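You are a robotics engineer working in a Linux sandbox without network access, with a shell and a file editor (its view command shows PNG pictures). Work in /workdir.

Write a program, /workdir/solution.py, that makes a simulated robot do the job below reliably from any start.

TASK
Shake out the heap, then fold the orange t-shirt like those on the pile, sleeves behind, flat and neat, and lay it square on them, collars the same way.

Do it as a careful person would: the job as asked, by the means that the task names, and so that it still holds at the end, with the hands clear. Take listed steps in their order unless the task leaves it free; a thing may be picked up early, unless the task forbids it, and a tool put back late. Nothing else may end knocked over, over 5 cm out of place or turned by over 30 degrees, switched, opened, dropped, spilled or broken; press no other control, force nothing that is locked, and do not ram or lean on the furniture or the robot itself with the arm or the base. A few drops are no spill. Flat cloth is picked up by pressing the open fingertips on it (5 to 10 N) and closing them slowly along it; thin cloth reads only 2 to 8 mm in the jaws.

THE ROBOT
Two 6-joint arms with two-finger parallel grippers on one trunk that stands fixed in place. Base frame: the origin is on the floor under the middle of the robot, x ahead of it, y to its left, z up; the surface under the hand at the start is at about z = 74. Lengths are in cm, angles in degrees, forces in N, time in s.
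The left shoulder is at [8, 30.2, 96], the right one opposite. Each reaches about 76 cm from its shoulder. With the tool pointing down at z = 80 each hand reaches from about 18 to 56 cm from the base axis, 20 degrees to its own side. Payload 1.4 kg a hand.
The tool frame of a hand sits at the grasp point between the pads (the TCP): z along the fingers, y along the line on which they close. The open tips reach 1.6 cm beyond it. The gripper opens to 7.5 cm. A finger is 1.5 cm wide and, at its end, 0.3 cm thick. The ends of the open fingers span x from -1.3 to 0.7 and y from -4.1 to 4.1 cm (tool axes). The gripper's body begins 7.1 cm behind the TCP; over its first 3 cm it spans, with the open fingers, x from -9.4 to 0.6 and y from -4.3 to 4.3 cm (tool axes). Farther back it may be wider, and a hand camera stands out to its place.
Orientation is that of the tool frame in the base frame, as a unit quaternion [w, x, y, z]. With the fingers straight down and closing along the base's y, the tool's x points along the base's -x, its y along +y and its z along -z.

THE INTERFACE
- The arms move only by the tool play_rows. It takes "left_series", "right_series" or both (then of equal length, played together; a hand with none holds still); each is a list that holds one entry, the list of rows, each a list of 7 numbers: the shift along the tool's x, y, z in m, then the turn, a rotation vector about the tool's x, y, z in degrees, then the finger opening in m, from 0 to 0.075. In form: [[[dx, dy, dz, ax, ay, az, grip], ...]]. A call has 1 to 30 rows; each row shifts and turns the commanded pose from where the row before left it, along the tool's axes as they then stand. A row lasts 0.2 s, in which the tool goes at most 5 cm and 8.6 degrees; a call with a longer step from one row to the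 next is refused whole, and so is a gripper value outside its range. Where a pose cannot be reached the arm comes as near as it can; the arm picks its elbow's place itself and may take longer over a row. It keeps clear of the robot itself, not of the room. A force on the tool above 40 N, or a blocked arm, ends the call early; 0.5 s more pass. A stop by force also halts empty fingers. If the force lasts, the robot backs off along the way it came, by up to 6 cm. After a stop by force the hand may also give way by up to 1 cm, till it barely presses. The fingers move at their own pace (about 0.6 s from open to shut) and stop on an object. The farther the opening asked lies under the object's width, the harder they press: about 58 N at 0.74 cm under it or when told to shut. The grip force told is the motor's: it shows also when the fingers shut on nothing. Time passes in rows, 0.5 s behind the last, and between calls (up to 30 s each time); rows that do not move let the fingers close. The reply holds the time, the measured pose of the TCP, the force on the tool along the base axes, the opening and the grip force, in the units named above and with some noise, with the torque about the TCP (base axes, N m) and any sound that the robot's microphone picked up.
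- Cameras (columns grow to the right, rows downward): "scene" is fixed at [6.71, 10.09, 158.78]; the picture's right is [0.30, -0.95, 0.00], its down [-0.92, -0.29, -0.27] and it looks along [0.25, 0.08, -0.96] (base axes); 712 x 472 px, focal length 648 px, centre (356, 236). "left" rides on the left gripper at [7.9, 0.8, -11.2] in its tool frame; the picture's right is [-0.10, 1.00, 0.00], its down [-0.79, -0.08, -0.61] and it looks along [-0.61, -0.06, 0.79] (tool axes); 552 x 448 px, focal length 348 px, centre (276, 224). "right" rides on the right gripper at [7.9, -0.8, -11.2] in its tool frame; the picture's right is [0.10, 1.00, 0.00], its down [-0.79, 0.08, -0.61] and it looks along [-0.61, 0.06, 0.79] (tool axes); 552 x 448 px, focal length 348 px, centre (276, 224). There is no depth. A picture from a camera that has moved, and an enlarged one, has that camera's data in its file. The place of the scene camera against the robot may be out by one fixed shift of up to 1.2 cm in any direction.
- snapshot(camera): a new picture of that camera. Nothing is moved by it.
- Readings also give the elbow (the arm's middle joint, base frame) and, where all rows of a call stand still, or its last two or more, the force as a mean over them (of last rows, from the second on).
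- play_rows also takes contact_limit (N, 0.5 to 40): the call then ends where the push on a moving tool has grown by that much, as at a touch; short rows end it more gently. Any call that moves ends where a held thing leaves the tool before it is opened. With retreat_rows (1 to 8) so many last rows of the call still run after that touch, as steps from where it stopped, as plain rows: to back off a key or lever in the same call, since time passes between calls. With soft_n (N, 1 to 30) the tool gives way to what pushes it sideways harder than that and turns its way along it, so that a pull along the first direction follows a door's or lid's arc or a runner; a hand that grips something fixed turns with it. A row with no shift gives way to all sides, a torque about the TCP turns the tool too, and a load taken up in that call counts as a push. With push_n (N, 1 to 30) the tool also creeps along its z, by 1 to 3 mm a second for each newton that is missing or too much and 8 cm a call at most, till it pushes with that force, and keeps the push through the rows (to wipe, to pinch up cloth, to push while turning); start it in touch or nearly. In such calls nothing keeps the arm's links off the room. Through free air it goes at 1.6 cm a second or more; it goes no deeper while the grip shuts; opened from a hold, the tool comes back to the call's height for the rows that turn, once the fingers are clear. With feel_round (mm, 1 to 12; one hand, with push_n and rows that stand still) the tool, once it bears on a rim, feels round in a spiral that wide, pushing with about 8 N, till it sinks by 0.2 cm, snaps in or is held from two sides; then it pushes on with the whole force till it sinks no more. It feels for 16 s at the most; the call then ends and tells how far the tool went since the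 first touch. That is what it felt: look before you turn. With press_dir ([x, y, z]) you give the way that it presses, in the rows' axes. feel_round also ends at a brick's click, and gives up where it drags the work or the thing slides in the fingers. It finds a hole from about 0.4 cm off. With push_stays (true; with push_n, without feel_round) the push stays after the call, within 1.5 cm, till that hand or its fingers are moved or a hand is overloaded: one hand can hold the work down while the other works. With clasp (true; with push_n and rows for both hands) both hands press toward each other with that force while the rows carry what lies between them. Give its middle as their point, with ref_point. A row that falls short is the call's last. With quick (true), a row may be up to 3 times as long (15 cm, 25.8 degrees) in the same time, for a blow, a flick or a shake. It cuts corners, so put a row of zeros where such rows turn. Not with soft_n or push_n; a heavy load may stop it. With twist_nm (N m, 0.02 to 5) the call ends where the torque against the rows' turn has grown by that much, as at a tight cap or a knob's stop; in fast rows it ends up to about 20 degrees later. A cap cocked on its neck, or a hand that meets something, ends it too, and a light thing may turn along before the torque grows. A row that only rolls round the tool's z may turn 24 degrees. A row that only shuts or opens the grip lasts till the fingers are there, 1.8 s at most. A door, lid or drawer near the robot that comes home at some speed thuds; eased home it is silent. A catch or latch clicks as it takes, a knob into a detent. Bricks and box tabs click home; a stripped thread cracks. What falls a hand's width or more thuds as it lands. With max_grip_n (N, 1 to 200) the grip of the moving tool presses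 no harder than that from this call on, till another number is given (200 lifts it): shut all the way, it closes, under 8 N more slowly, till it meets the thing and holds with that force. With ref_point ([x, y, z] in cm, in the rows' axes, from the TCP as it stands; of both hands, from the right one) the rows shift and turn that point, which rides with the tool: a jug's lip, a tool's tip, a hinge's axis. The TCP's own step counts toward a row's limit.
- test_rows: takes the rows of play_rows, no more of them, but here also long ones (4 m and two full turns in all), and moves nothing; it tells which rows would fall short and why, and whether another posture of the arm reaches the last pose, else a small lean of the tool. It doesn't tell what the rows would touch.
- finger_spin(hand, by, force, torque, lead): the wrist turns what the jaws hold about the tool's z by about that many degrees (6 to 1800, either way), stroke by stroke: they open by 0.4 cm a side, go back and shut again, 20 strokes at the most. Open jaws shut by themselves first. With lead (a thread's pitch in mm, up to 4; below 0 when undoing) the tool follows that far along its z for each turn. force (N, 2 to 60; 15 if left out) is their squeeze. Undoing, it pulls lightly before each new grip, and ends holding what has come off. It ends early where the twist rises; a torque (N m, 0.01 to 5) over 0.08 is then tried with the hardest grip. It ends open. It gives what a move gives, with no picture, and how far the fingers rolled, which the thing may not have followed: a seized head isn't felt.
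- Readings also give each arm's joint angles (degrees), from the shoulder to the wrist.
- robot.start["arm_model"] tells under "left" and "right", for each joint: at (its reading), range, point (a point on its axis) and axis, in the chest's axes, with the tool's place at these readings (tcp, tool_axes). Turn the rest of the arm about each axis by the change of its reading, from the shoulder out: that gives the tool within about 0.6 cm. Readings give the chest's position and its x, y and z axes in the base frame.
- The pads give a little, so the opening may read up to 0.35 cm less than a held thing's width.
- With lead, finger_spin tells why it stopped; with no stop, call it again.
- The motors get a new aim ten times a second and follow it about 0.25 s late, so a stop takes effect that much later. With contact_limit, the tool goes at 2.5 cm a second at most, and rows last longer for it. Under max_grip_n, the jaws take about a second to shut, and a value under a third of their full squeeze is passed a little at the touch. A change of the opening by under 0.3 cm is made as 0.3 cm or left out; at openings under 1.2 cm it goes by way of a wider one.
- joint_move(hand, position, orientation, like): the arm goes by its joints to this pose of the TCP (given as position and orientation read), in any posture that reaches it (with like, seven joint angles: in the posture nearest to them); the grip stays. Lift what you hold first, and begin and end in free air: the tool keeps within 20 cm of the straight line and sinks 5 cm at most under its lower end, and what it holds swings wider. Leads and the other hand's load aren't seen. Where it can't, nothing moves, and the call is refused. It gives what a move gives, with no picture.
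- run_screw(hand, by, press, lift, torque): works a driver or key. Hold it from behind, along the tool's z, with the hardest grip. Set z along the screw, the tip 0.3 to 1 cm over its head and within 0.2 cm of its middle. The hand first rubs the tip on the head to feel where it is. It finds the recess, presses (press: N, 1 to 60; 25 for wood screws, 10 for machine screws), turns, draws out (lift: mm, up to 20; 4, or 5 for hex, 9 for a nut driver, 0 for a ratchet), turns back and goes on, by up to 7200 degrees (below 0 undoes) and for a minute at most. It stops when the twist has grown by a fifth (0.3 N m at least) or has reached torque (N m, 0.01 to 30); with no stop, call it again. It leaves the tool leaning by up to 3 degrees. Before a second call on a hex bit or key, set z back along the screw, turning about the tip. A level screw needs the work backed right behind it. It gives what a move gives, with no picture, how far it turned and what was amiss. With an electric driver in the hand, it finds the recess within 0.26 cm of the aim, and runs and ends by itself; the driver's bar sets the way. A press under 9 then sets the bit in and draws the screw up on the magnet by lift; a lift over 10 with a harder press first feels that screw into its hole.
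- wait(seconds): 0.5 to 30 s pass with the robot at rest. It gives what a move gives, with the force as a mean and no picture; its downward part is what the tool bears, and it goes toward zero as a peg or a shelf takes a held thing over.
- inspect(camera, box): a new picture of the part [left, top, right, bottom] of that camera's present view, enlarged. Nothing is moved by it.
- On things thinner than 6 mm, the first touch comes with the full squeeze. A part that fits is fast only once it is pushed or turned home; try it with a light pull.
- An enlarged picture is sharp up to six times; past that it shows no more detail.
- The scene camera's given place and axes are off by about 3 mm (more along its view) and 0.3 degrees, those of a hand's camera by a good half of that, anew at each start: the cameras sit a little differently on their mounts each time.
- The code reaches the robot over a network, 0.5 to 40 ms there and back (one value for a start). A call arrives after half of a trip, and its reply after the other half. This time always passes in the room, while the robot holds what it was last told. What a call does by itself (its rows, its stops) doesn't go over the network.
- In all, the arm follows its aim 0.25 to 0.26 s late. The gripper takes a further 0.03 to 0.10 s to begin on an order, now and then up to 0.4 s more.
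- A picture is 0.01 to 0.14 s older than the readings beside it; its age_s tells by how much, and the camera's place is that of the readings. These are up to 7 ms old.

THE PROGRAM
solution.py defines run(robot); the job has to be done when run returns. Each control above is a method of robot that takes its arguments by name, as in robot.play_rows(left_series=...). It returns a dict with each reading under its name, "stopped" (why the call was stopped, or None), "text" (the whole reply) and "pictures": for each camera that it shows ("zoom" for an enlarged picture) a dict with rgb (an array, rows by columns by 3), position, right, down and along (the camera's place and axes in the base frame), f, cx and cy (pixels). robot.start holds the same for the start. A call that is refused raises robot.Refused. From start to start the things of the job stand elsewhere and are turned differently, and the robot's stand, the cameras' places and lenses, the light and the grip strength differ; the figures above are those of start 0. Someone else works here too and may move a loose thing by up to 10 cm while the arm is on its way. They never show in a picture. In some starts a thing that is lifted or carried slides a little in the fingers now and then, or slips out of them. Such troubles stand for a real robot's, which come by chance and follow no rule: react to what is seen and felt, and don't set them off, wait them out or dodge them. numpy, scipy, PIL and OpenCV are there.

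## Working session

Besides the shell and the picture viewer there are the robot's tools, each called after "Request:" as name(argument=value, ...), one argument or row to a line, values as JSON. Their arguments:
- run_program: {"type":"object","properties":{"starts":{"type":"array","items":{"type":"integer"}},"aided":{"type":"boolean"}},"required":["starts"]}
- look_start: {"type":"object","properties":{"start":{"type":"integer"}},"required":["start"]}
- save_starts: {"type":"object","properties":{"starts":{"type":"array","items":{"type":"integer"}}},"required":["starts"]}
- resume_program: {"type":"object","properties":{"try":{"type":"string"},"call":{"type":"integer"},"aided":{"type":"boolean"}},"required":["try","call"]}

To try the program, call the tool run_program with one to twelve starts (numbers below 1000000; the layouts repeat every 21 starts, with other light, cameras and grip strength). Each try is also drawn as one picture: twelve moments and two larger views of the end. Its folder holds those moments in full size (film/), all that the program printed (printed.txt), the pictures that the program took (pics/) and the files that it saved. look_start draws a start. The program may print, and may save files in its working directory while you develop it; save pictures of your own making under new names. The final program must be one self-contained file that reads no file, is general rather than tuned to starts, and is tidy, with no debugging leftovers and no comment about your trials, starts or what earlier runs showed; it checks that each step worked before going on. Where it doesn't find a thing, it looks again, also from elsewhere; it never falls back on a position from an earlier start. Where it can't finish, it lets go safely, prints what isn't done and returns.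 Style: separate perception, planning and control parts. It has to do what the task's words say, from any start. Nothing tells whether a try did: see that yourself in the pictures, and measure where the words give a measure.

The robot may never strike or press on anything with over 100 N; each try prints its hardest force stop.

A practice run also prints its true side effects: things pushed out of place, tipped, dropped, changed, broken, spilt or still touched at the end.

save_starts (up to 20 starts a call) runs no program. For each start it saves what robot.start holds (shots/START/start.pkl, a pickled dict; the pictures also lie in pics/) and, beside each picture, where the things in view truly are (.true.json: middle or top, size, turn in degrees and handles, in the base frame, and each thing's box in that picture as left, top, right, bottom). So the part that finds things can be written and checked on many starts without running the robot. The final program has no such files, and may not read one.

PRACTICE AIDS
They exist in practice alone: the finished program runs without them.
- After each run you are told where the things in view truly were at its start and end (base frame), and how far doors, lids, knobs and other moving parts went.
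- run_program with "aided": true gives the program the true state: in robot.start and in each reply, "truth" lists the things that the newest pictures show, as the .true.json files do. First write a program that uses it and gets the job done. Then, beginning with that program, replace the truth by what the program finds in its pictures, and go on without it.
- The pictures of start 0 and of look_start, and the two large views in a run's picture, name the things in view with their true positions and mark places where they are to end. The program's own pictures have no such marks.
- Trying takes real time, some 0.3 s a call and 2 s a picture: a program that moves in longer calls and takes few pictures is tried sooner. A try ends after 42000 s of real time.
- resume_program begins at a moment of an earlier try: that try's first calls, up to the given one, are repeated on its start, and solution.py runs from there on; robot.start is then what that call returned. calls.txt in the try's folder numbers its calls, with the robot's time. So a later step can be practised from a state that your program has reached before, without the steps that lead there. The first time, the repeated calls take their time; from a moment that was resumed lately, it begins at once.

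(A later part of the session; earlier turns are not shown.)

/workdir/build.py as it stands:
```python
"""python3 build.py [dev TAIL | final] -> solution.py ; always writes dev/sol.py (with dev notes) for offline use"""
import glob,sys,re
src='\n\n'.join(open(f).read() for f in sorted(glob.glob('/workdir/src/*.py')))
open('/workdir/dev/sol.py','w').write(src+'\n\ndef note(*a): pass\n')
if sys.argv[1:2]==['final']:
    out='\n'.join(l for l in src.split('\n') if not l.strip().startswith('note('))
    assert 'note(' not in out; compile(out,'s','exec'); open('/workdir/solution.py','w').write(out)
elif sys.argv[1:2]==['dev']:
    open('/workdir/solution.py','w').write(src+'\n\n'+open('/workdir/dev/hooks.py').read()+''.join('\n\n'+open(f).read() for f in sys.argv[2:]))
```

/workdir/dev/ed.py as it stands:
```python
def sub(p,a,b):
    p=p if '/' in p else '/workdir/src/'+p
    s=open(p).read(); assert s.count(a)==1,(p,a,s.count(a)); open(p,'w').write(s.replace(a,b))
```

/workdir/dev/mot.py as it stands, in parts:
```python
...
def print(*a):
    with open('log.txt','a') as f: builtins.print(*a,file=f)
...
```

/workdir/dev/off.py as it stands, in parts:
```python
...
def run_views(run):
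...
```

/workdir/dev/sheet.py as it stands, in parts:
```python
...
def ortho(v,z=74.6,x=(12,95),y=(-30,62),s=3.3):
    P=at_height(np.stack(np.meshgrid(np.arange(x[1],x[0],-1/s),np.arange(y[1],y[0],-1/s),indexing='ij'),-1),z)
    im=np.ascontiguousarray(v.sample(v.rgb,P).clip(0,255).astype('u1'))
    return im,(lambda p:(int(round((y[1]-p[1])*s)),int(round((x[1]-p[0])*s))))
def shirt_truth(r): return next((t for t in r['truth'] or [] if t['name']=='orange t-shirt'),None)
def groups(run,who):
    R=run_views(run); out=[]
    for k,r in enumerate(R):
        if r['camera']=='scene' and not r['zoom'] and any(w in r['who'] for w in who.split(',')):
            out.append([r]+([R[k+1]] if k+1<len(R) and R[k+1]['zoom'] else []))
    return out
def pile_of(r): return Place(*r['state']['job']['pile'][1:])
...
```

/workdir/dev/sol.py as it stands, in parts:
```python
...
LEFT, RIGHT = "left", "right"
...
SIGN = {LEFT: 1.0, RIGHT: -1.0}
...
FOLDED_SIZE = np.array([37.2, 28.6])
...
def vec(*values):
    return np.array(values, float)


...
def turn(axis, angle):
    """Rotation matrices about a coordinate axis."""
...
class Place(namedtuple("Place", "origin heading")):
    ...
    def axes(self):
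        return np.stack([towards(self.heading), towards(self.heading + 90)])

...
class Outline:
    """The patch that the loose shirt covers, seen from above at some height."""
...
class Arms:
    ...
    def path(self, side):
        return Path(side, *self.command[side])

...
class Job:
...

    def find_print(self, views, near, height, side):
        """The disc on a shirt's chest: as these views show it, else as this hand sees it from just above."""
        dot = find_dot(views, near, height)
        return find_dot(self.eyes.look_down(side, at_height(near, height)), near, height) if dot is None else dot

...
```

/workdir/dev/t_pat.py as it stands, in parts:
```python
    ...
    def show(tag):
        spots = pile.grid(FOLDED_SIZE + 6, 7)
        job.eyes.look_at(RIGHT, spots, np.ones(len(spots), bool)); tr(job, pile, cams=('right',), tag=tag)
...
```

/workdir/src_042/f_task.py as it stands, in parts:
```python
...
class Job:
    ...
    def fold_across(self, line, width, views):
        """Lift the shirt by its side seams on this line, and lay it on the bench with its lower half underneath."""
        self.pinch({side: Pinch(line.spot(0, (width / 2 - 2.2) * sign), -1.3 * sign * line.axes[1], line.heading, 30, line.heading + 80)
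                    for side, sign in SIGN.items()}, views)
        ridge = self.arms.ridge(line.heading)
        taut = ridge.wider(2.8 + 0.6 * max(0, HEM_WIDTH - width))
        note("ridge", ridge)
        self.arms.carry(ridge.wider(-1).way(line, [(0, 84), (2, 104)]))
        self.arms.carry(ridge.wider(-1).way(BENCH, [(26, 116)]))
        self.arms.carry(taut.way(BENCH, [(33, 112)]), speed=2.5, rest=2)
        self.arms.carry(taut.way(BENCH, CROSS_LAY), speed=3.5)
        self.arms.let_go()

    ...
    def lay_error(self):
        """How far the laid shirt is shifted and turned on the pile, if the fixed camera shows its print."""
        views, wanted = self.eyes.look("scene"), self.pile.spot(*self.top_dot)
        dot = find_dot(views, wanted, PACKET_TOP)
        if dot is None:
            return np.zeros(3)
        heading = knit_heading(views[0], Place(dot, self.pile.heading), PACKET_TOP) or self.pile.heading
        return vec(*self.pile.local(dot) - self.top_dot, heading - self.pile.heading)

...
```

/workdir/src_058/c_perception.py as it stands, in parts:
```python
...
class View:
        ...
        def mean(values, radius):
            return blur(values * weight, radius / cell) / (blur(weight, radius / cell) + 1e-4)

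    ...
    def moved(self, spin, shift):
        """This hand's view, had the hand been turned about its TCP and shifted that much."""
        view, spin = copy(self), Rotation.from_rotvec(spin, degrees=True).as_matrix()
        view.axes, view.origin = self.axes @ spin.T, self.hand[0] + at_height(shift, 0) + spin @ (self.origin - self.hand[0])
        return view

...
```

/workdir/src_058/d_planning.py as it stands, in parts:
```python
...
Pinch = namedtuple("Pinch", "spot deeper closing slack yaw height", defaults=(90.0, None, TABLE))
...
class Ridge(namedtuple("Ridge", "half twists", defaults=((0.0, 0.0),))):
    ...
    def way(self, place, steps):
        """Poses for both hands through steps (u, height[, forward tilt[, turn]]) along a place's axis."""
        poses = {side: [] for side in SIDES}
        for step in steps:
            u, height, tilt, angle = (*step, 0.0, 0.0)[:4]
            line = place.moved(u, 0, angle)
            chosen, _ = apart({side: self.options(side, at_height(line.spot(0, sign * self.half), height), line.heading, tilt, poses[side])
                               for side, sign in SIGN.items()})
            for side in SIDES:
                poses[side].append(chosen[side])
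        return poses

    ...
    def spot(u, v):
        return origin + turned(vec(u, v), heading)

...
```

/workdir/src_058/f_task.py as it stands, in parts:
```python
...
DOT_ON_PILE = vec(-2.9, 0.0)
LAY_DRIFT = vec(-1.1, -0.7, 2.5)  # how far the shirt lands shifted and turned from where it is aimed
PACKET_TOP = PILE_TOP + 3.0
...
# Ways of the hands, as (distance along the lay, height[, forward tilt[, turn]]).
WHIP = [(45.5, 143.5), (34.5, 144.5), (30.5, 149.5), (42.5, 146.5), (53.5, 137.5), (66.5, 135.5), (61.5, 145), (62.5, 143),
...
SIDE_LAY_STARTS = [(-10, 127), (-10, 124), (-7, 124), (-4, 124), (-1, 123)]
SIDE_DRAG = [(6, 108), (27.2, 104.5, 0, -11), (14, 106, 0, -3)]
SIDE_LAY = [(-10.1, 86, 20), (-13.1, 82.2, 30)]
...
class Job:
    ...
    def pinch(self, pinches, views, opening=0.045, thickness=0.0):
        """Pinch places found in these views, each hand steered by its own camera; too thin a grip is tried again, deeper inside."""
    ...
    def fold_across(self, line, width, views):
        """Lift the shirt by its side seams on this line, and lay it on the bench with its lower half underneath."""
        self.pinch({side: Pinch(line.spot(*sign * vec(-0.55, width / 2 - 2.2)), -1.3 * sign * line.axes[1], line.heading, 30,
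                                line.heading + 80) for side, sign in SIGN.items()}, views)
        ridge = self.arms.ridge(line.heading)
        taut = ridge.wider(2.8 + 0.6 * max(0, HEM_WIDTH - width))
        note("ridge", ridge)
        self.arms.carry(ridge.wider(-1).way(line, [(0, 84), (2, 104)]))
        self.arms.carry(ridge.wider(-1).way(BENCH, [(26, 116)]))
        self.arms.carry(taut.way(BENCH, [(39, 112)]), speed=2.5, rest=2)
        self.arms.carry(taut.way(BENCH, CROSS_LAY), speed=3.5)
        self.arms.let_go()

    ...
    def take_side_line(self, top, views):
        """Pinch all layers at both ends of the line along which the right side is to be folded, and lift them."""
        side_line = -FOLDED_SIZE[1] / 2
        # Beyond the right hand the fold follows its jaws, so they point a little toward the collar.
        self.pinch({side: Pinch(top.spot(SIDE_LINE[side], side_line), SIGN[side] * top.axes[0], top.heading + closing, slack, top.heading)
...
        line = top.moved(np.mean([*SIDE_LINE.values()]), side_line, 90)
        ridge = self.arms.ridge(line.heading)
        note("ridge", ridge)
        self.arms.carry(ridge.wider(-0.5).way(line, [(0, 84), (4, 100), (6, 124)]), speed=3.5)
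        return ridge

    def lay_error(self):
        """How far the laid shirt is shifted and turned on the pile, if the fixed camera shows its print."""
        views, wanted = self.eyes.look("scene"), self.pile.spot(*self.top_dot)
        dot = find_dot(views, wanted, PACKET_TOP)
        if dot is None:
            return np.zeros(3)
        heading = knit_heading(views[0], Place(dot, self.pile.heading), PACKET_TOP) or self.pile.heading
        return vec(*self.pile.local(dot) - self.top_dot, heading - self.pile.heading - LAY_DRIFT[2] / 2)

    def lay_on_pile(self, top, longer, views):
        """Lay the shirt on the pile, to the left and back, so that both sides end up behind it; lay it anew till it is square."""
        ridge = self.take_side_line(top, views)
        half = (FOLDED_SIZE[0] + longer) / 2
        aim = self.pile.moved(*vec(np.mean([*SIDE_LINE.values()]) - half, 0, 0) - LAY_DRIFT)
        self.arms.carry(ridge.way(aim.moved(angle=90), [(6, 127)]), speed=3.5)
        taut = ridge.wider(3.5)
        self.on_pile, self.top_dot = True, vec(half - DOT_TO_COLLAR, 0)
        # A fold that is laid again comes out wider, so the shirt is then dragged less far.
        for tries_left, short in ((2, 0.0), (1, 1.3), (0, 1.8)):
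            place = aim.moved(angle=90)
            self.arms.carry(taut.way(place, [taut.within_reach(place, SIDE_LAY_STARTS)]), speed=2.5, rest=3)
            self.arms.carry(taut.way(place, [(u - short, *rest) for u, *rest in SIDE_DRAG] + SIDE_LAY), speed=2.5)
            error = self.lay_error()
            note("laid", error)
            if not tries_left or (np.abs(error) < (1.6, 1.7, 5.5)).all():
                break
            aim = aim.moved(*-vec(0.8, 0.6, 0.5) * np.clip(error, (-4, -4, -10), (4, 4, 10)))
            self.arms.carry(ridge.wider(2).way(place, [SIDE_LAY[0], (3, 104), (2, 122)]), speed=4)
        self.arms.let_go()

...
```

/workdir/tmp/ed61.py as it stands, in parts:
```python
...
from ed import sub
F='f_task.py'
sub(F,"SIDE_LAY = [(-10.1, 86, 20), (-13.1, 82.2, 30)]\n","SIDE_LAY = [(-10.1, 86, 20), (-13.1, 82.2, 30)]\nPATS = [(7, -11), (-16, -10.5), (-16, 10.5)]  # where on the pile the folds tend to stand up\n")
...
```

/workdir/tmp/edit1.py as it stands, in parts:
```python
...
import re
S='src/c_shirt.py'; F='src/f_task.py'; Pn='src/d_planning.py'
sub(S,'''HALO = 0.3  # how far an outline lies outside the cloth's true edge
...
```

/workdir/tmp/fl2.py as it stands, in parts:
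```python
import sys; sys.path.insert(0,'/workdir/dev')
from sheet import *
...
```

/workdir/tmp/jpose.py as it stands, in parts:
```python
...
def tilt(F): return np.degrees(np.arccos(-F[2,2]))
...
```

```bash
cd /workdir; python3 tmp/lay1.py 054 058 2>&1 | tail -40
```

```text
101 u 14.7 k-f  2.0 nk 33.6 -0.5|pin 1.6 -14.9 25.9 -14.3|bel  0.1  0.1 -0.9|end -17.3 -12.9  7.5 -14.8|NL -20.0 13.0 NR -18.8 -14.3 FR 12.4 -14.4 FL 11.1 13.4|nk 14.0 -1.2|c -4.3 -2.2
102 u 15.5 k-f  3.0 nk 32.9 -1.4|pin 0.7 -13.5 24.5 -14.7|bel  0.4 -0.2 -1.2|end -16.8 -13.6  6.6 -15.1|NL -17.6 12.4 NR -16.3 -16.1 FR 13.2 -13.4 FL 13.8 12.1|nk 14.0 -2.1|c -2.9 -3.0
103 u 15.8 k-f -2.5 nk 35.8 -0.2|pin 1.9 -13.2 26.2 -14.3|bel -0.3  0.6 -1.7|end -19.0 -11.9  6.8 -14.5|NL -21.1 14.2 NR -20.1 -10.2 FR 12.3 -14.2 FL 12.5 12.1|nk 14.8 -0.5|c -3.9 -1.0
107 u 16.2 k-f  1.5 nk 36.7  0.0|pin 3.5 -13.3 25.0 -15.2|bel -1.0 -0.3 -0.7|end -17.9 -13.2  4.9 -15.4|NL -21.5 13.5 NR -17.4 -13.3 FR 11.4 -14.7 FL 11.8 12.3|nk 14.4  0.3|c -4.3 -2.3
109 u 15.2 k-f -1.0 nk 34.6  0.6|pin 2.1 -13.4 26.2 -14.6|bel -0.2 -0.7  0.1|end -18.1 -13.8  7.1 -15.6|NL -19.4 12.0 NR -16.0 -17.9 FR 12.7 -15.4 FL 12.9 12.2|nk 14.6 -2.1|c -3.5 -2.2
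111 u 14.6 k-f  1.5 nk 33.4 -1.2|pin 1.0 -13.7 25.1 -14.0|bel  0.4  0.6 -1.3|end -17.8 -12.4  8.1 -14.2|NL -16.1 15.1 NR -17.2 -11.4 FR 14.3 -13.7 FL 15.5 13.3|nk 16.2 -2.2|c -1.0 -1.2
avg u 15.3 k-f  0.8 nk 34.5 -0.4|pin 1.8 -13.7 25.5 -14.5|bel -0.1 -0.0 -1.0|end -17.8 -13.0  6.8 -14.9|NL -19.3 13.4 NR -17.6 -13.9 FR 12.7 -14.3 FL 12.9 12.6|nk 14.7 -1.3|c -3.3 -2.0
std u  0.6 k-f  1.9 nk  1.3  0.7|pin 0.9   0.6  0.7   0.4|bel  0.5  0.5  0.6|end   0.7   0.6  1.0   0.5|NL   1.9  1.1 NR   1.4   2.6 FR  0.9   0.7 FL  1.4  0.6|nk  0.7  0.9|c  1.1  0.7
113 u 15.1 k-f  0.5 nk 33.7 -0.0|pin 2.2 -14.9 26.8 -16.9|bel  0.9  0.5 -1.8|end -15.5 -10.5  9.7 -13.0|NL -19.5 16.1 NR -17.0  -9.2 FR 13.7 -13.0 FL 13.0 14.5|nk 15.0  3.1|c -3.6  1.8
116 u 17.6 k-f -3.0 nk 36.8 -0.6|pin 3.4 -13.7 24.9 -14.4|bel -0.4 -0.3 -1.7|end -17.1 -11.0  5.9 -13.6|NL -21.9 14.9 NR -16.4 -16.9 FR 13.8 -12.8 FL 11.0 14.7|nk 14.4  1.9|c -5.7 -0.9
118 u 16.3 k-f -1.5 nk 34.6 -0.7|pin 2.0 -13.7 24.9 -13.6|bel -0.1  0.9 -2.1|end -16.9 -10.1  7.6 -12.5|NL -20.9 14.9 NR -15.1 -14.9 FR 14.3 -10.9 FL 13.9 13.1|nk 15.3  1.4|c -4.3  0.5
121 u 14.3 k-f -2.0 nk 33.9 -2.4|pin 5.0 -13.8 25.6 -14.9|bel -0.1 -0.4 -1.1|end -14.1 -12.0  8.4 -12.7|NL -19.9 14.8 NR -14.7 -11.7 FR 14.2 -13.2 FL 11.1 16.0|nk 14.8  0.8|c -2.6  0.5
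122 u 15.8 k-f -3.0 nk 35.0  0.5|pin 2.6 -13.8 25.3 -14.1|bel  0.1  0.2 -1.2|end -15.6 -10.9  8.1 -12.8|NL -20.3 14.7 NR -15.9 -12.2 FR 12.8 -13.8 FL 13.5 14.5|nk 15.7  1.5|c -2.6  0.1
123 u 17.1 k-f -1.5 nk 37.5  0.3|pin 3.4 -12.6 25.6 -14.8|bel -0.5 -0.0 -1.5|end -15.8 -11.2  6.2 -13.2|NL -21.9 14.4 NR -17.1 -10.9 FR 15.7 -10.2 FL 17.0  9.8|nk 16.2  1.9|c -3.5 -1.0
124 u 16.2 k-f -0.5 nk 34.8 -0.1|pin 2.5 -13.9 25.5 -14.1|bel  0.1  0.6 -1.2|end -15.4 -10.5  8.5 -12.4|NL -19.7 14.6 NR -14.2 -12.0 FR 15.2  -9.7 FL 14.0 14.5|nk 16.5  2.5|c -2.6  0.3
125 u 15.9 k-f -3.5 nk 32.6  0.5|pin 2.3 -13.3 26.2 -15.3|bel  0.1 -0.4 -1.6|end -16.6 -11.6  7.7 -13.7|NL -21.3 16.8 NR -18.7  -9.9 FR 12.6 -14.0 FL 15.7  8.9|nk 13.8  1.5|c -4.3  0.4
avg u 16.0 k-f -1.8 nk 34.9 -0.3|pin 2.9 -13.7 25.6 -14.8|bel  0.0  0.1 -1.5|end -15.9 -11.0  7.8 -13.0|NL -20.7 15.1 NR -16.2 -12.2 FR 14.0 -12.2 FL 13.7 13.3|nk 15.2  1.8|c -3.7  0.2
std u  1.0 k-f  1.3 nk  1.5  0.9|pin 0.9   0.6  0.6   1.0|bel  0.4  0.5  0.3|end   0.9   0.6  1.2   0.4|NL   0.9  0.8 NR   1.4   2.4 FR  1.0   1.6 FL  1.9  2.4|nk  0.9  0.7|c  1.0  0.8
```

```bash
cd /workdir; cat > tmp/ed62.py <<'E'
import sys; sys.path.insert(0,'/workdir/dev')
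from ed import sub
F='f_task.py'
sub(F,"LAY_DRIFT = vec(-1.1, -0.7, 2.5)","LAY_DRIFT = vec(-1.2, -0.4, 0.5)")
sub(F,"SIDE_LINE = {LEFT: 2.2, RIGHT: 26.0}  # how far from the cross fold each hand holds the side fold",
 "SIDE_HOLDS = {LEFT: vec(1.5, -15.0), RIGHT: vec(26.0, -13.7)}  # where the hands take the side fold, from the cross fold's middle\nSIDE_MIDDLE = sum(SIDE_HOLDS.values()) / 2")
sub(F,"# Ways of the hands, as (distance along the lay, height[, forward tilt[, turn]]).","# Ways of the hands, as (distance along the lay, height[, forward tilt[, turn[, shift to the left]]]).")
sub(F,"SIDE_DRAG = [(6, 108), (27.2, 104.5, 0, -11), (14, 106, 0, -3)]","SIDE_DRAG = [(6, 108, 0, 0, -1.5), (27.2, 104.5, 0, -9.5, -1.2), (14, 106, 0, -1, -1.6)]")
sub(F,'''        self.pinch({side: Pinch(line.spot(*sign * vec(-0.55, width / 2 - 2.2)), -1.3 * sign * line.axes[1], line.heading, 30,
                                line.heading + 80) for side, sign in SIGN.items()}, views)''','''        self.pinch({side: Pinch(line.spot(0, (width / 2 - 2.2) * sign), -1.3 * sign * line.axes[1], line.heading, 30, line.heading + 80)
                    for side, sign in SIGN.items()}, views)''')
sub(F,'''        side_line = -FOLDED_SIZE[1] / 2
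''','')
sub(F,"Pinch(top.spot(SIDE_LINE[side], side_line), SIGN[side] * top.axes[0],","Pinch(top.spot(*SIDE_HOLDS[side]), deeper * top.axes[0],")
sub(F,"for side, closing, slack in ((LEFT, 90, 25), (RIGHT, 100, 8))}, views, opening=0.07, thickness=0.5)","for side, deeper, closing, slack in ((LEFT, 0.3, 90, 25), (RIGHT, -1.0, 100, 8))}, views, opening=0.07, thickness=0.45)")
sub(F,"line = top.moved(np.mean([*SIDE_LINE.values()]), side_line, 90)","line = top.moved(*SIDE_MIDDLE, 90)")
sub(F,"heading - self.pile.heading - LAY_DRIFT[2] / 2)","heading - self.pile.heading)")
sub(F,"vec(np.mean([*SIDE_LINE.values()]) - half, 0, 0)","vec(SIDE_MIDDLE[0] - half, 0, 0)")
sub(F,"(np.abs(error) < (1.6, 1.7, 5.5)).all()","(np.abs(error) < (1.8, 1.8, 8.5)).all()")
P='d_planning.py'
sub(P,"(u, height[, forward tilt[, turn]]) along","(u, height[, forward tilt[, turn[, v]]]) along")
sub(P,'''            u, height, tilt, angle = (*step, 0.0, 0.0)[:4]
            line = place.moved(u, 0, angle)''','''            u, height, tilt, angle, v = (*step, 0.0, 0.0, 0.0)[:5]
            line = place.moved(u, v, angle)''')
E
python3 tmp/ed62.py; cat src/c_perception.py; cat dev/sheet.py; cat tmp/fl2.py
```

```text
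# ------------------------------------------------------------------ perception

CELL = 0.25
GRID = np.stack(np.meshgrid(np.arange(0, 105, CELL), np.arange(-100, 70, CELL), indexing="ij"), -1)
WORK_AREA = np.stack(np.mgrid[27:80, -55:48], -1).astype(float)
USUAL_WOOD = vec(0.26, 0.42)
ORANGE_WEIGHTS = [(30.0, 58.5, -3.0), (-15.0, 24.0, 39.5), (-0.7, -9.1, 0.6)]  # at dark, middling and bright green values
FINGER_OUTLINE = np.array([[0.9, -0.2, 2.1], [0.9, 0.7, 2.1], [-1.4, -0.2, 2.1], [-1.4, 0.7, 2.1],
                           [0.9, -0.2, -7.5], [0.9, 3.0, -7.5], [0.9, 2.9, -4.0], [-3.0, 2.9, -4.0]])
PALM_OUTLINE = np.array([[x, y, z] for x in (-6.0, 1.2) for y in (-5.3, 5.3) for z in (-6.9, -10.0)])


def blur(image, sigma):
    return cv2.GaussianBlur(image.astype(np.float32), (0, 0), sigma)


def ramp(value, low, high):
    return np.clip((value - low) / (high - low), 0, 1)


def disc(radius):
    size = 2 * int(round(radius / CELL)) + 1
    return cv2.getStructuringElement(cv2.MORPH_ELLIPSE, (size, size))


def glare(rays):
    """How much a ray's slant toward the light behind the table may wash colours out (0 to 1)."""
    return ramp(rays[..., 0] / np.maximum(-rays[..., 2], 1e-6), 0.3, 0.75)


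class View:
    """One picture with its camera, and for each pixel how much it looks like cloth, wood or neither."""

    def __init__(self, picture, hand=None, wood_colour=None):
        self.origin = vec(*picture["position"])
        self.axes = np.array([picture["right"], picture["down"], picture["along"]], float)
        self.focal, self.centre = picture["f"], vec(picture["cx"], picture["cy"]) - 0.5
        self.hand = hand
        self.rgb = blur(np.asarray(picture["rgb"]), 0.9)
        self.free = np.ones(self.rgb.shape[:2], np.float32)
        if hand is not None:
            self._hide_gripper(*hand)
        red, green, blue = np.moveaxis(np.log(self.rgb + 14), -1, 0)
        self.shade, self.tint = green, np.stack([red - green, green - blue], -1)
        self.wood_colour = self._find_wood_colour() if wood_colour is None else wood_colour
        self._classify(USUAL_WOOD if self.wood_colour is None else self.wood_colour)

    def _hide_gripper(self, point, frame, gap):
        fingers = [(FINGER_OUTLINE + vec(0, gap / 2, 0)) * vec(1, sign, 1) for sign in (1, -1)]
        for outline in fingers + [PALM_OUTLINE]:
            pixels = np.clip(self.project(in_tool(point, frame, outline)), -2e4, 2e4)
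            cv2.fillConvexPoly(self.free, cv2.convexHull(pixels.astype(np.int32)), 0)

    def _find_wood_colour(self):
        """The table's tint under this camera's cast: the least red of the warm colours in the work area."""
        points = at_height(WORK_AREA, TABLE)
        rgb, tint = self.sample(self.rgb, points), self.sample(self.tint, points)
        tint = tint[(self.sample(self.free, points) > 0.9) & (self.steepness(points) > 0.6) & (rgb[..., 0] < 235)
                    & (rgb[..., 1] > 50) & (tint[..., 0] > 0.11) & (tint[..., 1] > 0.22)]
        if len(tint) < 200:
            return None
        return np.median(tint[tint[:, 0] < np.percentile(tint[:, 0], 20) + 0.1], 0)

    def _classify(self, wood_colour):
        """In the shade cloth is redder than wood; in bright light, where the red burns out, it is the yellower of the two."""
        red, green = self.rgb[..., 0], self.rgb[..., 1]
        reddish, yellowish = np.moveaxis(self.tint - wood_colour.astype(np.float32), -1, 0)
        self.burnt = ramp(red, 225, 248)
        warm = ramp(np.minimum(reddish + 0.3 * self.burnt + 0.14, yellowish + 0.24), -0.03, 0.03)
        legible = self.free * ramp(red, 25, 45) * ramp(green, 240, 195)
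        by_red, by_yellow, bias = (np.float32(np.interp(green, (40, 140, 200), weights)) for weights in ORANGE_WEIGHTS)
        orange = by_red * reddish + by_yellow * yellowish + bias + 8 * float((wood_colour - USUAL_WOOD).sum())
        bright = ramp(green, 135, 175)
        usual = np.median(np.append(orange[(orange > 2) & (legible * warm > 0.5) & (bright < 0.5)], np.full(2000, 5)))
        orange = ramp(orange - (1 - bright) * np.clip(0.5 * usual - 3, -0.6, 2) - (1 + 6 * bright) * self._grain(legible * warm), -1.5, 1.5)
        self.cloth, self.wood, self.grey = legible * warm * orange, legible * warm * (1 - orange), legible * (1 - warm)

    def _grain(self, warm):
        """For each pixel whether stripes run along the table's length round it: above 0 on wood, below 0 on smooth cloth."""
        points, cell = at_height(GRID[::2, ::2], TABLE), 2 * CELL
        weight = (self.sample(warm, points) > 0.3) * (self.steepness(points) > 0.45)
        blue = self.sample(np.log(blur(self.rgb[..., 2], 1.0) + 14), points)

        def mean(values, radius):
            return blur(values * weight, radius / cell) / (blur(weight, radius / cell) + 1e-4)

        across, along = np.square(np.gradient(mean(blue, 0.5) - mean(blue, 1.3)))
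        grain = np.maximum(mean((across - along) / np.maximum(across + along, 0.012 ** 2) - 0.35, 2.5), -0.35)
        corners = np.float32([[0, 0], [1, 0], [1, 1], [0, 1]]) * 40 + (160, 120)
        local = (points[corners[:, 1].astype(int), corners[:, 0].astype(int)] - self.origin) @ self.axes.T
        mapping = cv2.getPerspectiveTransform(np.float32(corners), np.float32(self.centre + self.focal * local[:, :2] / local[:, 2:]))
        return cv2.warpPerspective(np.float32(grain), mapping, self.free.shape[::-1])

    def burnt_box(self):
        """The part of the picture in which the work area is overexposed, if there is much of it."""
        points = at_height(WORK_AREA, TABLE)
        burnt = (self.sample(self.free * (self.rgb[..., 1] > 190) * self.burnt, points) > 0.5) & (self.steepness(points) > 0.65)
        if burnt.sum() < 250:
            return None
        low, high = np.percentile(self.project(points[burnt]), [1, 99], axis=0)
        size = vec(*self.free.shape[::-1])
        half = np.maximum((high - low) / 2 + 10, size / 6)
        return [int(edge) for edge in np.clip([(low + high) / 2 - half, (low + high) / 2 + half], 0, size).ravel()]

    def moved(self, spin, shift):
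        """This hand's view, had the hand been turned about its TCP and shifted that much."""
        view, spin = copy(self), Rotation.from_rotvec(spin, degrees=True).as_matrix()
        view.axes, view.origin = self.axes @ spin.T, self.hand[0] + at_height(shift, 0) + spin @ (self.origin - self.hand[0])
        return view

    def project(self, points):
        local = (points - self.origin) @ self.axes.T
        return self.centre + self.focal * local[..., :2] / np.maximum(local[..., 2:], 0.1)

    def sample(self, image, points):
        """The image's values at a 2-D array of points; 0 outside the picture."""
        pixels = self.project(points).astype(np.float32)
        return cv2.remap(image.astype(np.float32, copy=False), pixels, None, cv2.INTER_LINEAR)

    def through(self, points, height):
        """Where the rays to these points cross another height."""
        rays = points - self.origin
        return self.origin + rays * ((height - self.origin[2]) / rays[..., 2:])

    def steepness(self, points):
        return -unit(points - self.origin)[..., 2]

    def evidence(self, points):
        """Cloth, wood and grey at a 2-D array of points, each weighted by how far this view can be trusted there."""
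        trust = ramp(self.steepness(points), 0.5, 0.75) * (1.0 if self.hand is None else 0.4)
        pale = trust * (1 - 0.8 * glare(points - self.origin))
        return np.array([trust * self.sample(self.cloth, points), pale * self.sample(self.wood, points),
                         pale * self.sample(self.grey, points)])

    def off_pile(self, points, pile, size, low, high):
        """How far the rays to these points pass by a block on the pile's place."""
        return np.min([pile.outside(self.through(points, height), size) for height in np.linspace(low, high, 3)], 0)


def hand_error(view, references, centre, reach):
    """The turn and the shift of a hand that make its view of the cloth's edges round a spot agree with other views."""
    cell = 0.3 + reach / 100
    steps = np.arange(-reach, reach, cell)
    points = at_height(centre + np.stack(np.meshgrid(steps, steps, indexing="ij"), -1), TABLE + 0.4)
    cloth, wood, _ = sum(reference.evidence(points) for reference in references)
    target, known = (cloth - wood) / (cloth + wood + 0.01), ramp(cloth + wood, 0.1, 0.3) * ramp(view.steepness(points), 0.4, 0.55)
    colours = np.dstack([view.cloth, view.wood])

    def misfit(p, softness):
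        cloth, wood = np.moveaxis(view.moved(p[:3], p[3:]).sample(colours, points), -1, 0)
        return np.append(blur(known * (cloth - wood - target * (cloth + wood)), softness / cell)[::2, ::2], p * (0.5, 0.5, 0.5, 1.1, 1.1))

    def slopes(p, softness):
        return np.stack([misfit(p + step, softness) - misfit(p - step, softness) for step in 0.15 * np.eye(5)], 1) / 0.3

    p = np.zeros(5)
    for softness in (1.8, 0.7):
        for _ in range(4):
            errors, slope = misfit(p, softness), slopes(p, softness)
            weights = np.append(1 / np.hypot(1, errors[:-5] / 0.4), np.ones(5))
            p = p - np.linalg.solve(slope.T * weights @ slope, slope.T * weights @ errors)
    return p[:3], p[3:]


def pile_misfit(samples, pile, softness):
    """How badly a pile at this place explains the sampled colours."""
    total = 0.0
    for view, points, cloth, wood, grey in samples:
        shirts = ramp(view.off_pile(points, pile, FOLDED_SIZE + 0.2, BOARD_TOP + 0.7, PILE_TOP - 0.6), softness, -softness)
        rim = ramp(view.off_pile(points, pile, BOARD_SIZE, TABLE, BOARD_TOP), softness, -softness) * (1 - shirts)
        total += shirts @ (wood - cloth) + rim @ (wood - 0.5 * grey)
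    return total


def cloth_vote(views, points):
    """From 1 where the views agree on cloth to -1 where they agree on wood; 0 where neither is seen."""
    cloth, wood, _ = sum(view.evidence(points) for view in views)
    return (cloth - wood) / (cloth + wood + 0.05)


def unseen(views, spots):
    """Which of these spots on the table show neither cloth nor wood."""
    return sum(view.evidence(at_height(spots, TABLE + 1)[None])[:2, 0].sum(0) for view in views) < 0.15


def pile_candidates(views, guess):
    """The best rough place for a rectangle of the pile's size: near the guess, or else anywhere, with the best one across it."""
    points = at_height(GRID[::4, ::4], PILE_TOP - 1)
    score = cloth_vote(views, points).astype(np.float32)
    near = norm(points[..., :2] - guess.origin) < 16 if guess else True
    offsets = np.stack(np.mgrid[-30:31, -30:31], -1)
    found = []
    for heading in guess.heading + np.arange(-36, 37, 6) if guess else range(-90, 90, 6):
        gap = Place(vec(0, 0), heading).outside(offsets, FOLDED_SIZE)
        match = near * cv2.filter2D(score, -1, (gap < -0.5) - 0.4 * ((gap > 1) & (gap < 5)), borderType=cv2.BORDER_CONSTANT)
        found.append((match.max(), Place(points.reshape(-1, 3)[match.argmax(), :2], heading)))
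    best = max(found, key=lambda item: item[0])[1]
    across = [item for item in found if abs(wrap(2 * (item[1].heading - best.heading))) > 130]
    return [best, guess or max(across, key=lambda item: item[0])[1]]


def fit_pile(views, pile):
    """Refine the pile's place."""
    for reach, softness, stride in ((8, 2.0, 4), (4.5, 0.5, 2)):
        points = at_height(GRID[::stride, ::stride], PILE_TOP - 2)
        points = points[np.abs(pile.outside(points, FOLDED_SIZE + 2)) < reach][None]
        samples = []
        for view in views:
            colours = view.evidence(points)[:, 0]
            seen = colours.sum(0) > 0.02
            samples.append((view, points[0, seen], *colours[:, seen]))
        simplex = softness * np.vstack([np.zeros(3), np.diag([1.0, 1.0, 3.0])])
        fit = minimize(lambda p: pile_misfit(samples, pile.moved(*p), softness) + 0.02 * p @ p, np.zeros(3),
                       method="Nelder-Mead", options={"initial_simplex": simplex, "xatol": 0.05, "fatol": 0.5})
        pile = pile.moved(*fit.x)
    return pile


def overhang(views, pile):
    """How far cloth sticks out beside the pile, in views that are taken from one place."""
    points = at_height(pile.origin + np.stack(np.mgrid[-28:28:0.5, -24:24:0.5], -1) @ pile.axes, PILE_TOP + 1)
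    cloth, wood, grey = sum(view.evidence(points) for view in views)
    labels, _ = ndimage.label(ndimage.binary_opening((cloth > wood + grey) & (cloth > 0.1), np.ones((3, 3))))
    attached = (labels > 0) & np.isin(labels, labels[pile.outside(points, FOLDED_SIZE) < -3])
    return views[0].off_pile(points, pile, FOLDED_SIZE, PILE_TOP - 2, PILE_TOP + 4)[attached].max(initial=0)


def lettering(views, pile):
    """How much the tint varies where the pile's print would be."""
    points = at_height([[pile.spot(u, v) for v in np.arange(-7, 7, 0.3)] for u in np.arange(-11, -4, 0.3)], PILE_TOP)
    spreads, weights = [], []
    for view in views:
        seen = view.sample(view.cloth + view.wood, points) > 0.5
        spreads.append(np.abs(np.diff(view.sample(view.tint[..., 0], points)[::3], axis=0))[seen[:-3:3] & seen[3::3]].sum())
        weights.append(seen.sum() / 3)
    return sum(spreads) / (sum(weights) + 1)


def find_pile(views, guess, search):
    """The pile's place, heading toward its collars, and how much of its rim was seen to fit (0 to 1)."""
    points = GRID[::2, ::2]
    fits = []
    for start in pile_candidates(views, guess) if search else [guess]:
        pile = fit_pile(views, start)
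        rim = at_height(points[np.abs(pile.outside(points, FOLDED_SIZE) + 2.5) < 1], PILE_TOP)
        round_it = at_height(points[np.abs(pile.outside(points, BOARD_SIZE) - 3) < 1], TABLE)
        fits.append(((cloth_vote(views, rim[None]) > 0).mean() * (cloth_vote(views, round_it[None]) < -0.2).mean() ** 0.5, pile))
    quality, pile = max(fits, key=lambda fit: fit[0])
    if guess is None:
        note("lettering", 100 * lettering(views, pile), 100 * lettering(views, pile.moved(angle=180)))
        pile = pile.moved(angle=180 * (lettering(views, pile.moved(angle=180)) > 1.5 * lettering(views, pile)))
    return Place(pile.origin, wrap(pile.heading)), quality
"python3 dev/sheet.py WHO RUN... : top views of the scene pictures taken in WHO"
from off import *
def ortho(v,z=74.6,x=(12,95),y=(-30,62),s=3.3):
    P=at_height(np.stack(np.meshgrid(np.arange(x[1],x[0],-1/s),np.arange(y[1],y[0],-1/s),indexing='ij'),-1),z)
    im=np.ascontiguousarray(v.sample(v.rgb,P).clip(0,255).astype('u1'))
    return im,(lambda p:(int(round((y[1]-p[1])*s)),int(round((x[1]-p[0])*s))))
def shirt_truth(r): return next((t for t in r['truth'] or [] if t['name']=='orange t-shirt'),None)
def groups(run,who):
    R=run_views(run); out=[]
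    for k,r in enumerate(R):
        if r['camera']=='scene' and not r['zoom'] and any(w in r['who'] for w in who.split(',')):
            out.append([r]+([R[k+1]] if k+1<len(R) and R[k+1]['zoom'] else []))
    return out
def pile_of(r): return Place(*r['state']['job']['pile'][1:])
if __name__=='__main__':
    ims=[]
    for run in sys.argv[2:]:
        for g in groups(run,sys.argv[1]):
            V=[r['load']() for r in g]; im,px=ortho(V[0]); t=shirt_truth(g[0])
            try:
                o=Outline(V,pile_of(g[0]))
                for p in o.rim[::3]: cv2.circle(im,px(p),0,(0,255,255),-1)
            except Trouble: pass
            if t:
                for k,c in enumerate(t['own_corners']+[t['neck']]):
                    q=V[0].through(vec(*c)[None],74.6)[0]; cv2.circle(im,px(q),3,[(0,0,255),(0,160,255),(0,160,0),(0,255,0),(255,255,255)][k],-1)
            cv2.putText(im,run.split('start')[1]+' #%d'%g[0]['call'],(4,14),0,.5,(255,255,255),1); ims.append(im)
    show(ims,min(6,len(ims)))
def loc(r,P,z,u=(-8,42),w=(-32,32),s=9):
    v=r['load'](); raw=load(r['file'])['rgb']
    G=np.stack(np.meshgrid(np.arange(u[1],u[0],-1/s),np.arange(w[1],w[0],-1/s),indexing='ij'),-1)
    im=np.ascontiguousarray(v.sample(np.float32(raw),at_height(P.origin+G@P.axes,z)).clip(0,255).astype('u1'))
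    return im,(lambda a,b:(int(round((w[1]-b)*s)),int(round((u[1]-a)*s))))
def on_pile(r,P=None,s=9,z=79.8):
    P=P or pile_of(r); im,px=loc(r,P,z,(-25,25),(-22,22),s)
    cv2.rectangle(im,px(18.6,14.3),px(-18.6,-14.3),(0,255,255),1); return im
import sys; sys.path.insert(0,'/workdir/dev')
from sheet import *
import re
ims=[]
for d in sorted(glob.glob('/workdir/runs/05[24]_start*'),key=lambda d:int(d.split('start')[1])):
    run=d.split('/')[-1]; R=run_views(run); L=open(d+'/log.txt').read().split('\n')
    groups=[]
    for r in R:
        if 'spread' in r['who'] and 'survey' in r['who'] and r['camera']=='scene' and not r['zoom']: groups.append([r])
        elif groups and r['call']-groups[-1][-1]['call']<5 and ('survey' in r['who']): groups[-1].append(r)
    for g in groups:
        t=shirt_truth(g[0])
        if not t or t['lies_open']<.795 or t['own_corners'][0][1]<t['own_corners'][1][1]: continue
        k=next(i for i,l in enumerate(L) if l.startswith(f"#{g[0]['call']} "))
        body=next((l for l in L[k:k+30] if l.strip().startswith('body')),''); sp=next((l for l in L[k:k+40] if l.strip().startswith('spread')),'')
        print(run[9:],g[0]['call'],t['lies_open'],sp.strip(),'|',body.strip()[:230])
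        X,Y=np.meshgrid(np.arange(100,15,-.33),np.arange(60,-28,-.33),indexing='ij'); P=np.stack([X,Y,X*0+74.5],-1); im=np.zeros(X.shape+(3,)); 
        for r in g[::-1]:
            if r['zoom']: continue
            v=r['load'](); f=v.sample(v.free,P)>.9; im[f]=v.sample(v.rgb,P)[f]
        im=np.ascontiguousarray(im.astype('u1'))
        for k,q in enumerate(t['own_corners']+[t['neck']]): cv2.circle(im,(int((60-q[1])/.33),int((100-q[0])/.33)),3,(0,0,255),-1)
        cv2.putText(im,f"{run[9:]} #{g[0]['call']} {t['lies_open']} {'REJ' if 'None' in sp else ''}",(2,14),0,.5,(255,255,255),1); ims.append(im)
show(ims,7)
```

```bash
cd /workdir; python3 build.py; cat > tmp/fl3.py <<'E'
"face-up flings: every view's top picture and the vote"
import sys; sys.path.insert(0,'/workdir/dev')
from sheet import *
import re
def flings(prefix, starts=None):
  for d in sorted(glob.glob(f'/workdir/runs/{prefix}_start*'),key=lambda d:int(d.split('start')[1])):
    if starts and d.split('start')[1] not in starts: continue
    run=d.split('/')[-1]; R=run_views(run); groups=[]
    for r in R:
        if 'spread' in r['who'] and 'survey' in r['who'] and r['camera']=='scene' and not r['zoom']: groups.append([r])
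        elif groups and r['call']-groups[-1][-1]['call']<5 and ('survey' in r['who'] or 'find_print' in r['who']): groups[-1].append(r)
    for g in groups: yield run,g,shirt_truth(g[0])
if __name__=='__main__':
  ims=[]
  for run,g,t in flings(sys.argv[1]):
    if f"{run[9:]}:{g[0]['call']}" not in sys.argv[2:]:
        if not sys.argv[2:]: print(f"{run[9:]}:{g[0]['call']}",t['lies_open'],'UP' if t['own_corners'][0][1]>t['own_corners'][1][1] else 'down',[r['camera'][0]+'z'*r['zoom'] for r in g],np.round([c[:2] for c in t['own_corners']+[t['neck']]]).astype(int).tolist())
        continue
    row=[]
    V=[r['load']() for r in g]
    for r,v in zip(g,V):
        if r['zoom']: continue
        im,px=ortho(v,x=(12,100),s=3.6); cv2.putText(im,f"{run[9:]} #{r['call']} {r['camera']}",(2,14),0,.5,(255,255,255),1); row.append(im)
    o=Outline([v for r,v in zip(g,V) if 'survey' in r['who']],pile_of(g[0]))
    for p in o.rim[::3]: cv2.circle(row[0],px(p),0,(0,255,255),-1)
    for q in t['own_corners']+[t['neck']]: cv2.circle(row[0],px(q),3,(0,0,255),-1)
    ims+=(row+[row[0]*0]*3)[:3]
  show(ims,6)
E
python3 tmp/fl3.py 058
```

```text
113:75 0.89 down ['s', 'l', 'r', 'l'] [[22, -6], [22, 37], [78, 45], [76, -12], [86, 17]]
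113:152 0.87 UP ['s', 'l'] [[22, 37], [22, -6], [79, -5], [74, 41], [86, 20]]
114:75 0.92 UP ['s', 'sz', 'l'] [[23, 38], [23, -7], [74, -16], [71, 42], [85, 19]]
114:134 0.92 UP ['s', 'sz', 'l'] [[22, 38], [22, -7], [78, -12], [76, 40], [88, 18]]
114:195 0.92 UP ['s', 'sz', 'l'] [[23, 39], [23, -8], [79, -6], [75, 43], [88, 17]]
114:253 0.88 UP ['s', 'sz', 'l'] [[23, 38], [24, -4], [80, -6], [75, 41], [88, 19]]
114:348 0.9 down ['s', 'sz', 'l', 'l'] [[25, -8], [21, 36], [76, 39], [80, -5], [88, 18]]
114:413 0.89 UP ['s', 'sz', 'l'] [[24, 34], [20, -4], [77, -8], [79, 40], [87, 18]]
115:179 0.9 UP ['s', 'l'] [[23, 38], [24, -5], [80, -1], [76, 48], [90, 15]]
116:71 0.91 down ['s', 'l', 'r', 'l'] [[22, -5], [23, 37], [76, 47], [78, -1], [88, 19]]
116:142 0.92 UP ['s', 'l', 'r'] [[22, 36], [23, -6], [80, -8], [77, 40], [90, 18]]
118:79 0.91 UP ['s', 'sz', 'l'] [[22, 38], [24, -7], [78, -11], [75, 39], [88, 20]]
119:110 0.9 down ['s', 'sz', 'l', 'r', 'l'] [[22, -6], [23, 37], [80, 41], [78, -14], [86, 19]]
119:275 0.87 down ['s', 'sz', 'l', 'r', 'l'] [[21, -4], [25, 38], [78, 47], [78, -10], [86, 20]]
119:356 0.88 UP ['s', 'sz', 'l', 'r'] [[20, 38], [23, -5], [76, -9], [75, 39], [85, 16]]
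120:96 0.88 down ['s', 'sz', 'l', 'r', 'l'] [[21, -7], [23, 38], [78, 41], [77, 0], [87, 15]]
120:199 0.89 UP ['s', 'sz', 'l', 'r'] [[22, 38], [24, -5], [74, -4], [75, 42], [86, 10]]
121:77 0.91 UP ['s', 'sz', 'l', 'r'] [[23, 36], [22, -5], [78, -6], [77, 48], [88, 13]]
122:98 0.88 down ['s', 'sz', 'l', 'r', 'l'] [[23, -8], [22, 40], [78, 41], [80, -6], [86, 20]]
122:178 0.87 UP ['s', 'sz', 'l', 'r'] [[25, 37], [23, -9], [75, -13], [70, 43], [84, 18]]
122:239 0.89 UP ['s', 'sz', 'l', 'r'] [[21, 38], [23, -7], [78, 0], [77, 43], [85, 17]]
123:67 0.88 down ['s', 'l', 'r', 'l'] [[23, -6], [22, 39], [77, 46], [72, -7], [86, 11]]
123:140 0.89 UP ['s', 'l', 'r'] [[22, 38], [21, -6], [78, -6], [75, 43], [86, 17]]
124:69 0.91 UP ['s'] [[23, 40], [23, -8], [81, -4], [76, 43], [89, 17]]
125:84 0.86 down ['s', 'l', 'l'] [[22, -5], [24, 36], [70, 46], [77, -6], [86, 22]]
125:152 0.89 UP ['s', 'l'] [[20, 39], [22, -6], [77, -6], [75, 40], [87, 20]]Traceback (most recent call last):
  File "/workdir/tmp/fl3.py", line 28, in <module>
    show(ims,6)
    ~~~~^^^^^^^
  File "/workdir/dev/off.py", line 16, in show
    h=max(i.shape[0] for i in ims); W=max(i.shape[1] for i in ims); T=[]
ValueError: max() iterable argument is empty
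```

```bash
cd /workdir; rm -f tmp/m.png; python3 tmp/fl3.py 058 114:75 114:195 119:356 120:199 122:178 121:77 118:79 116:142
```

```text
(no output)
```

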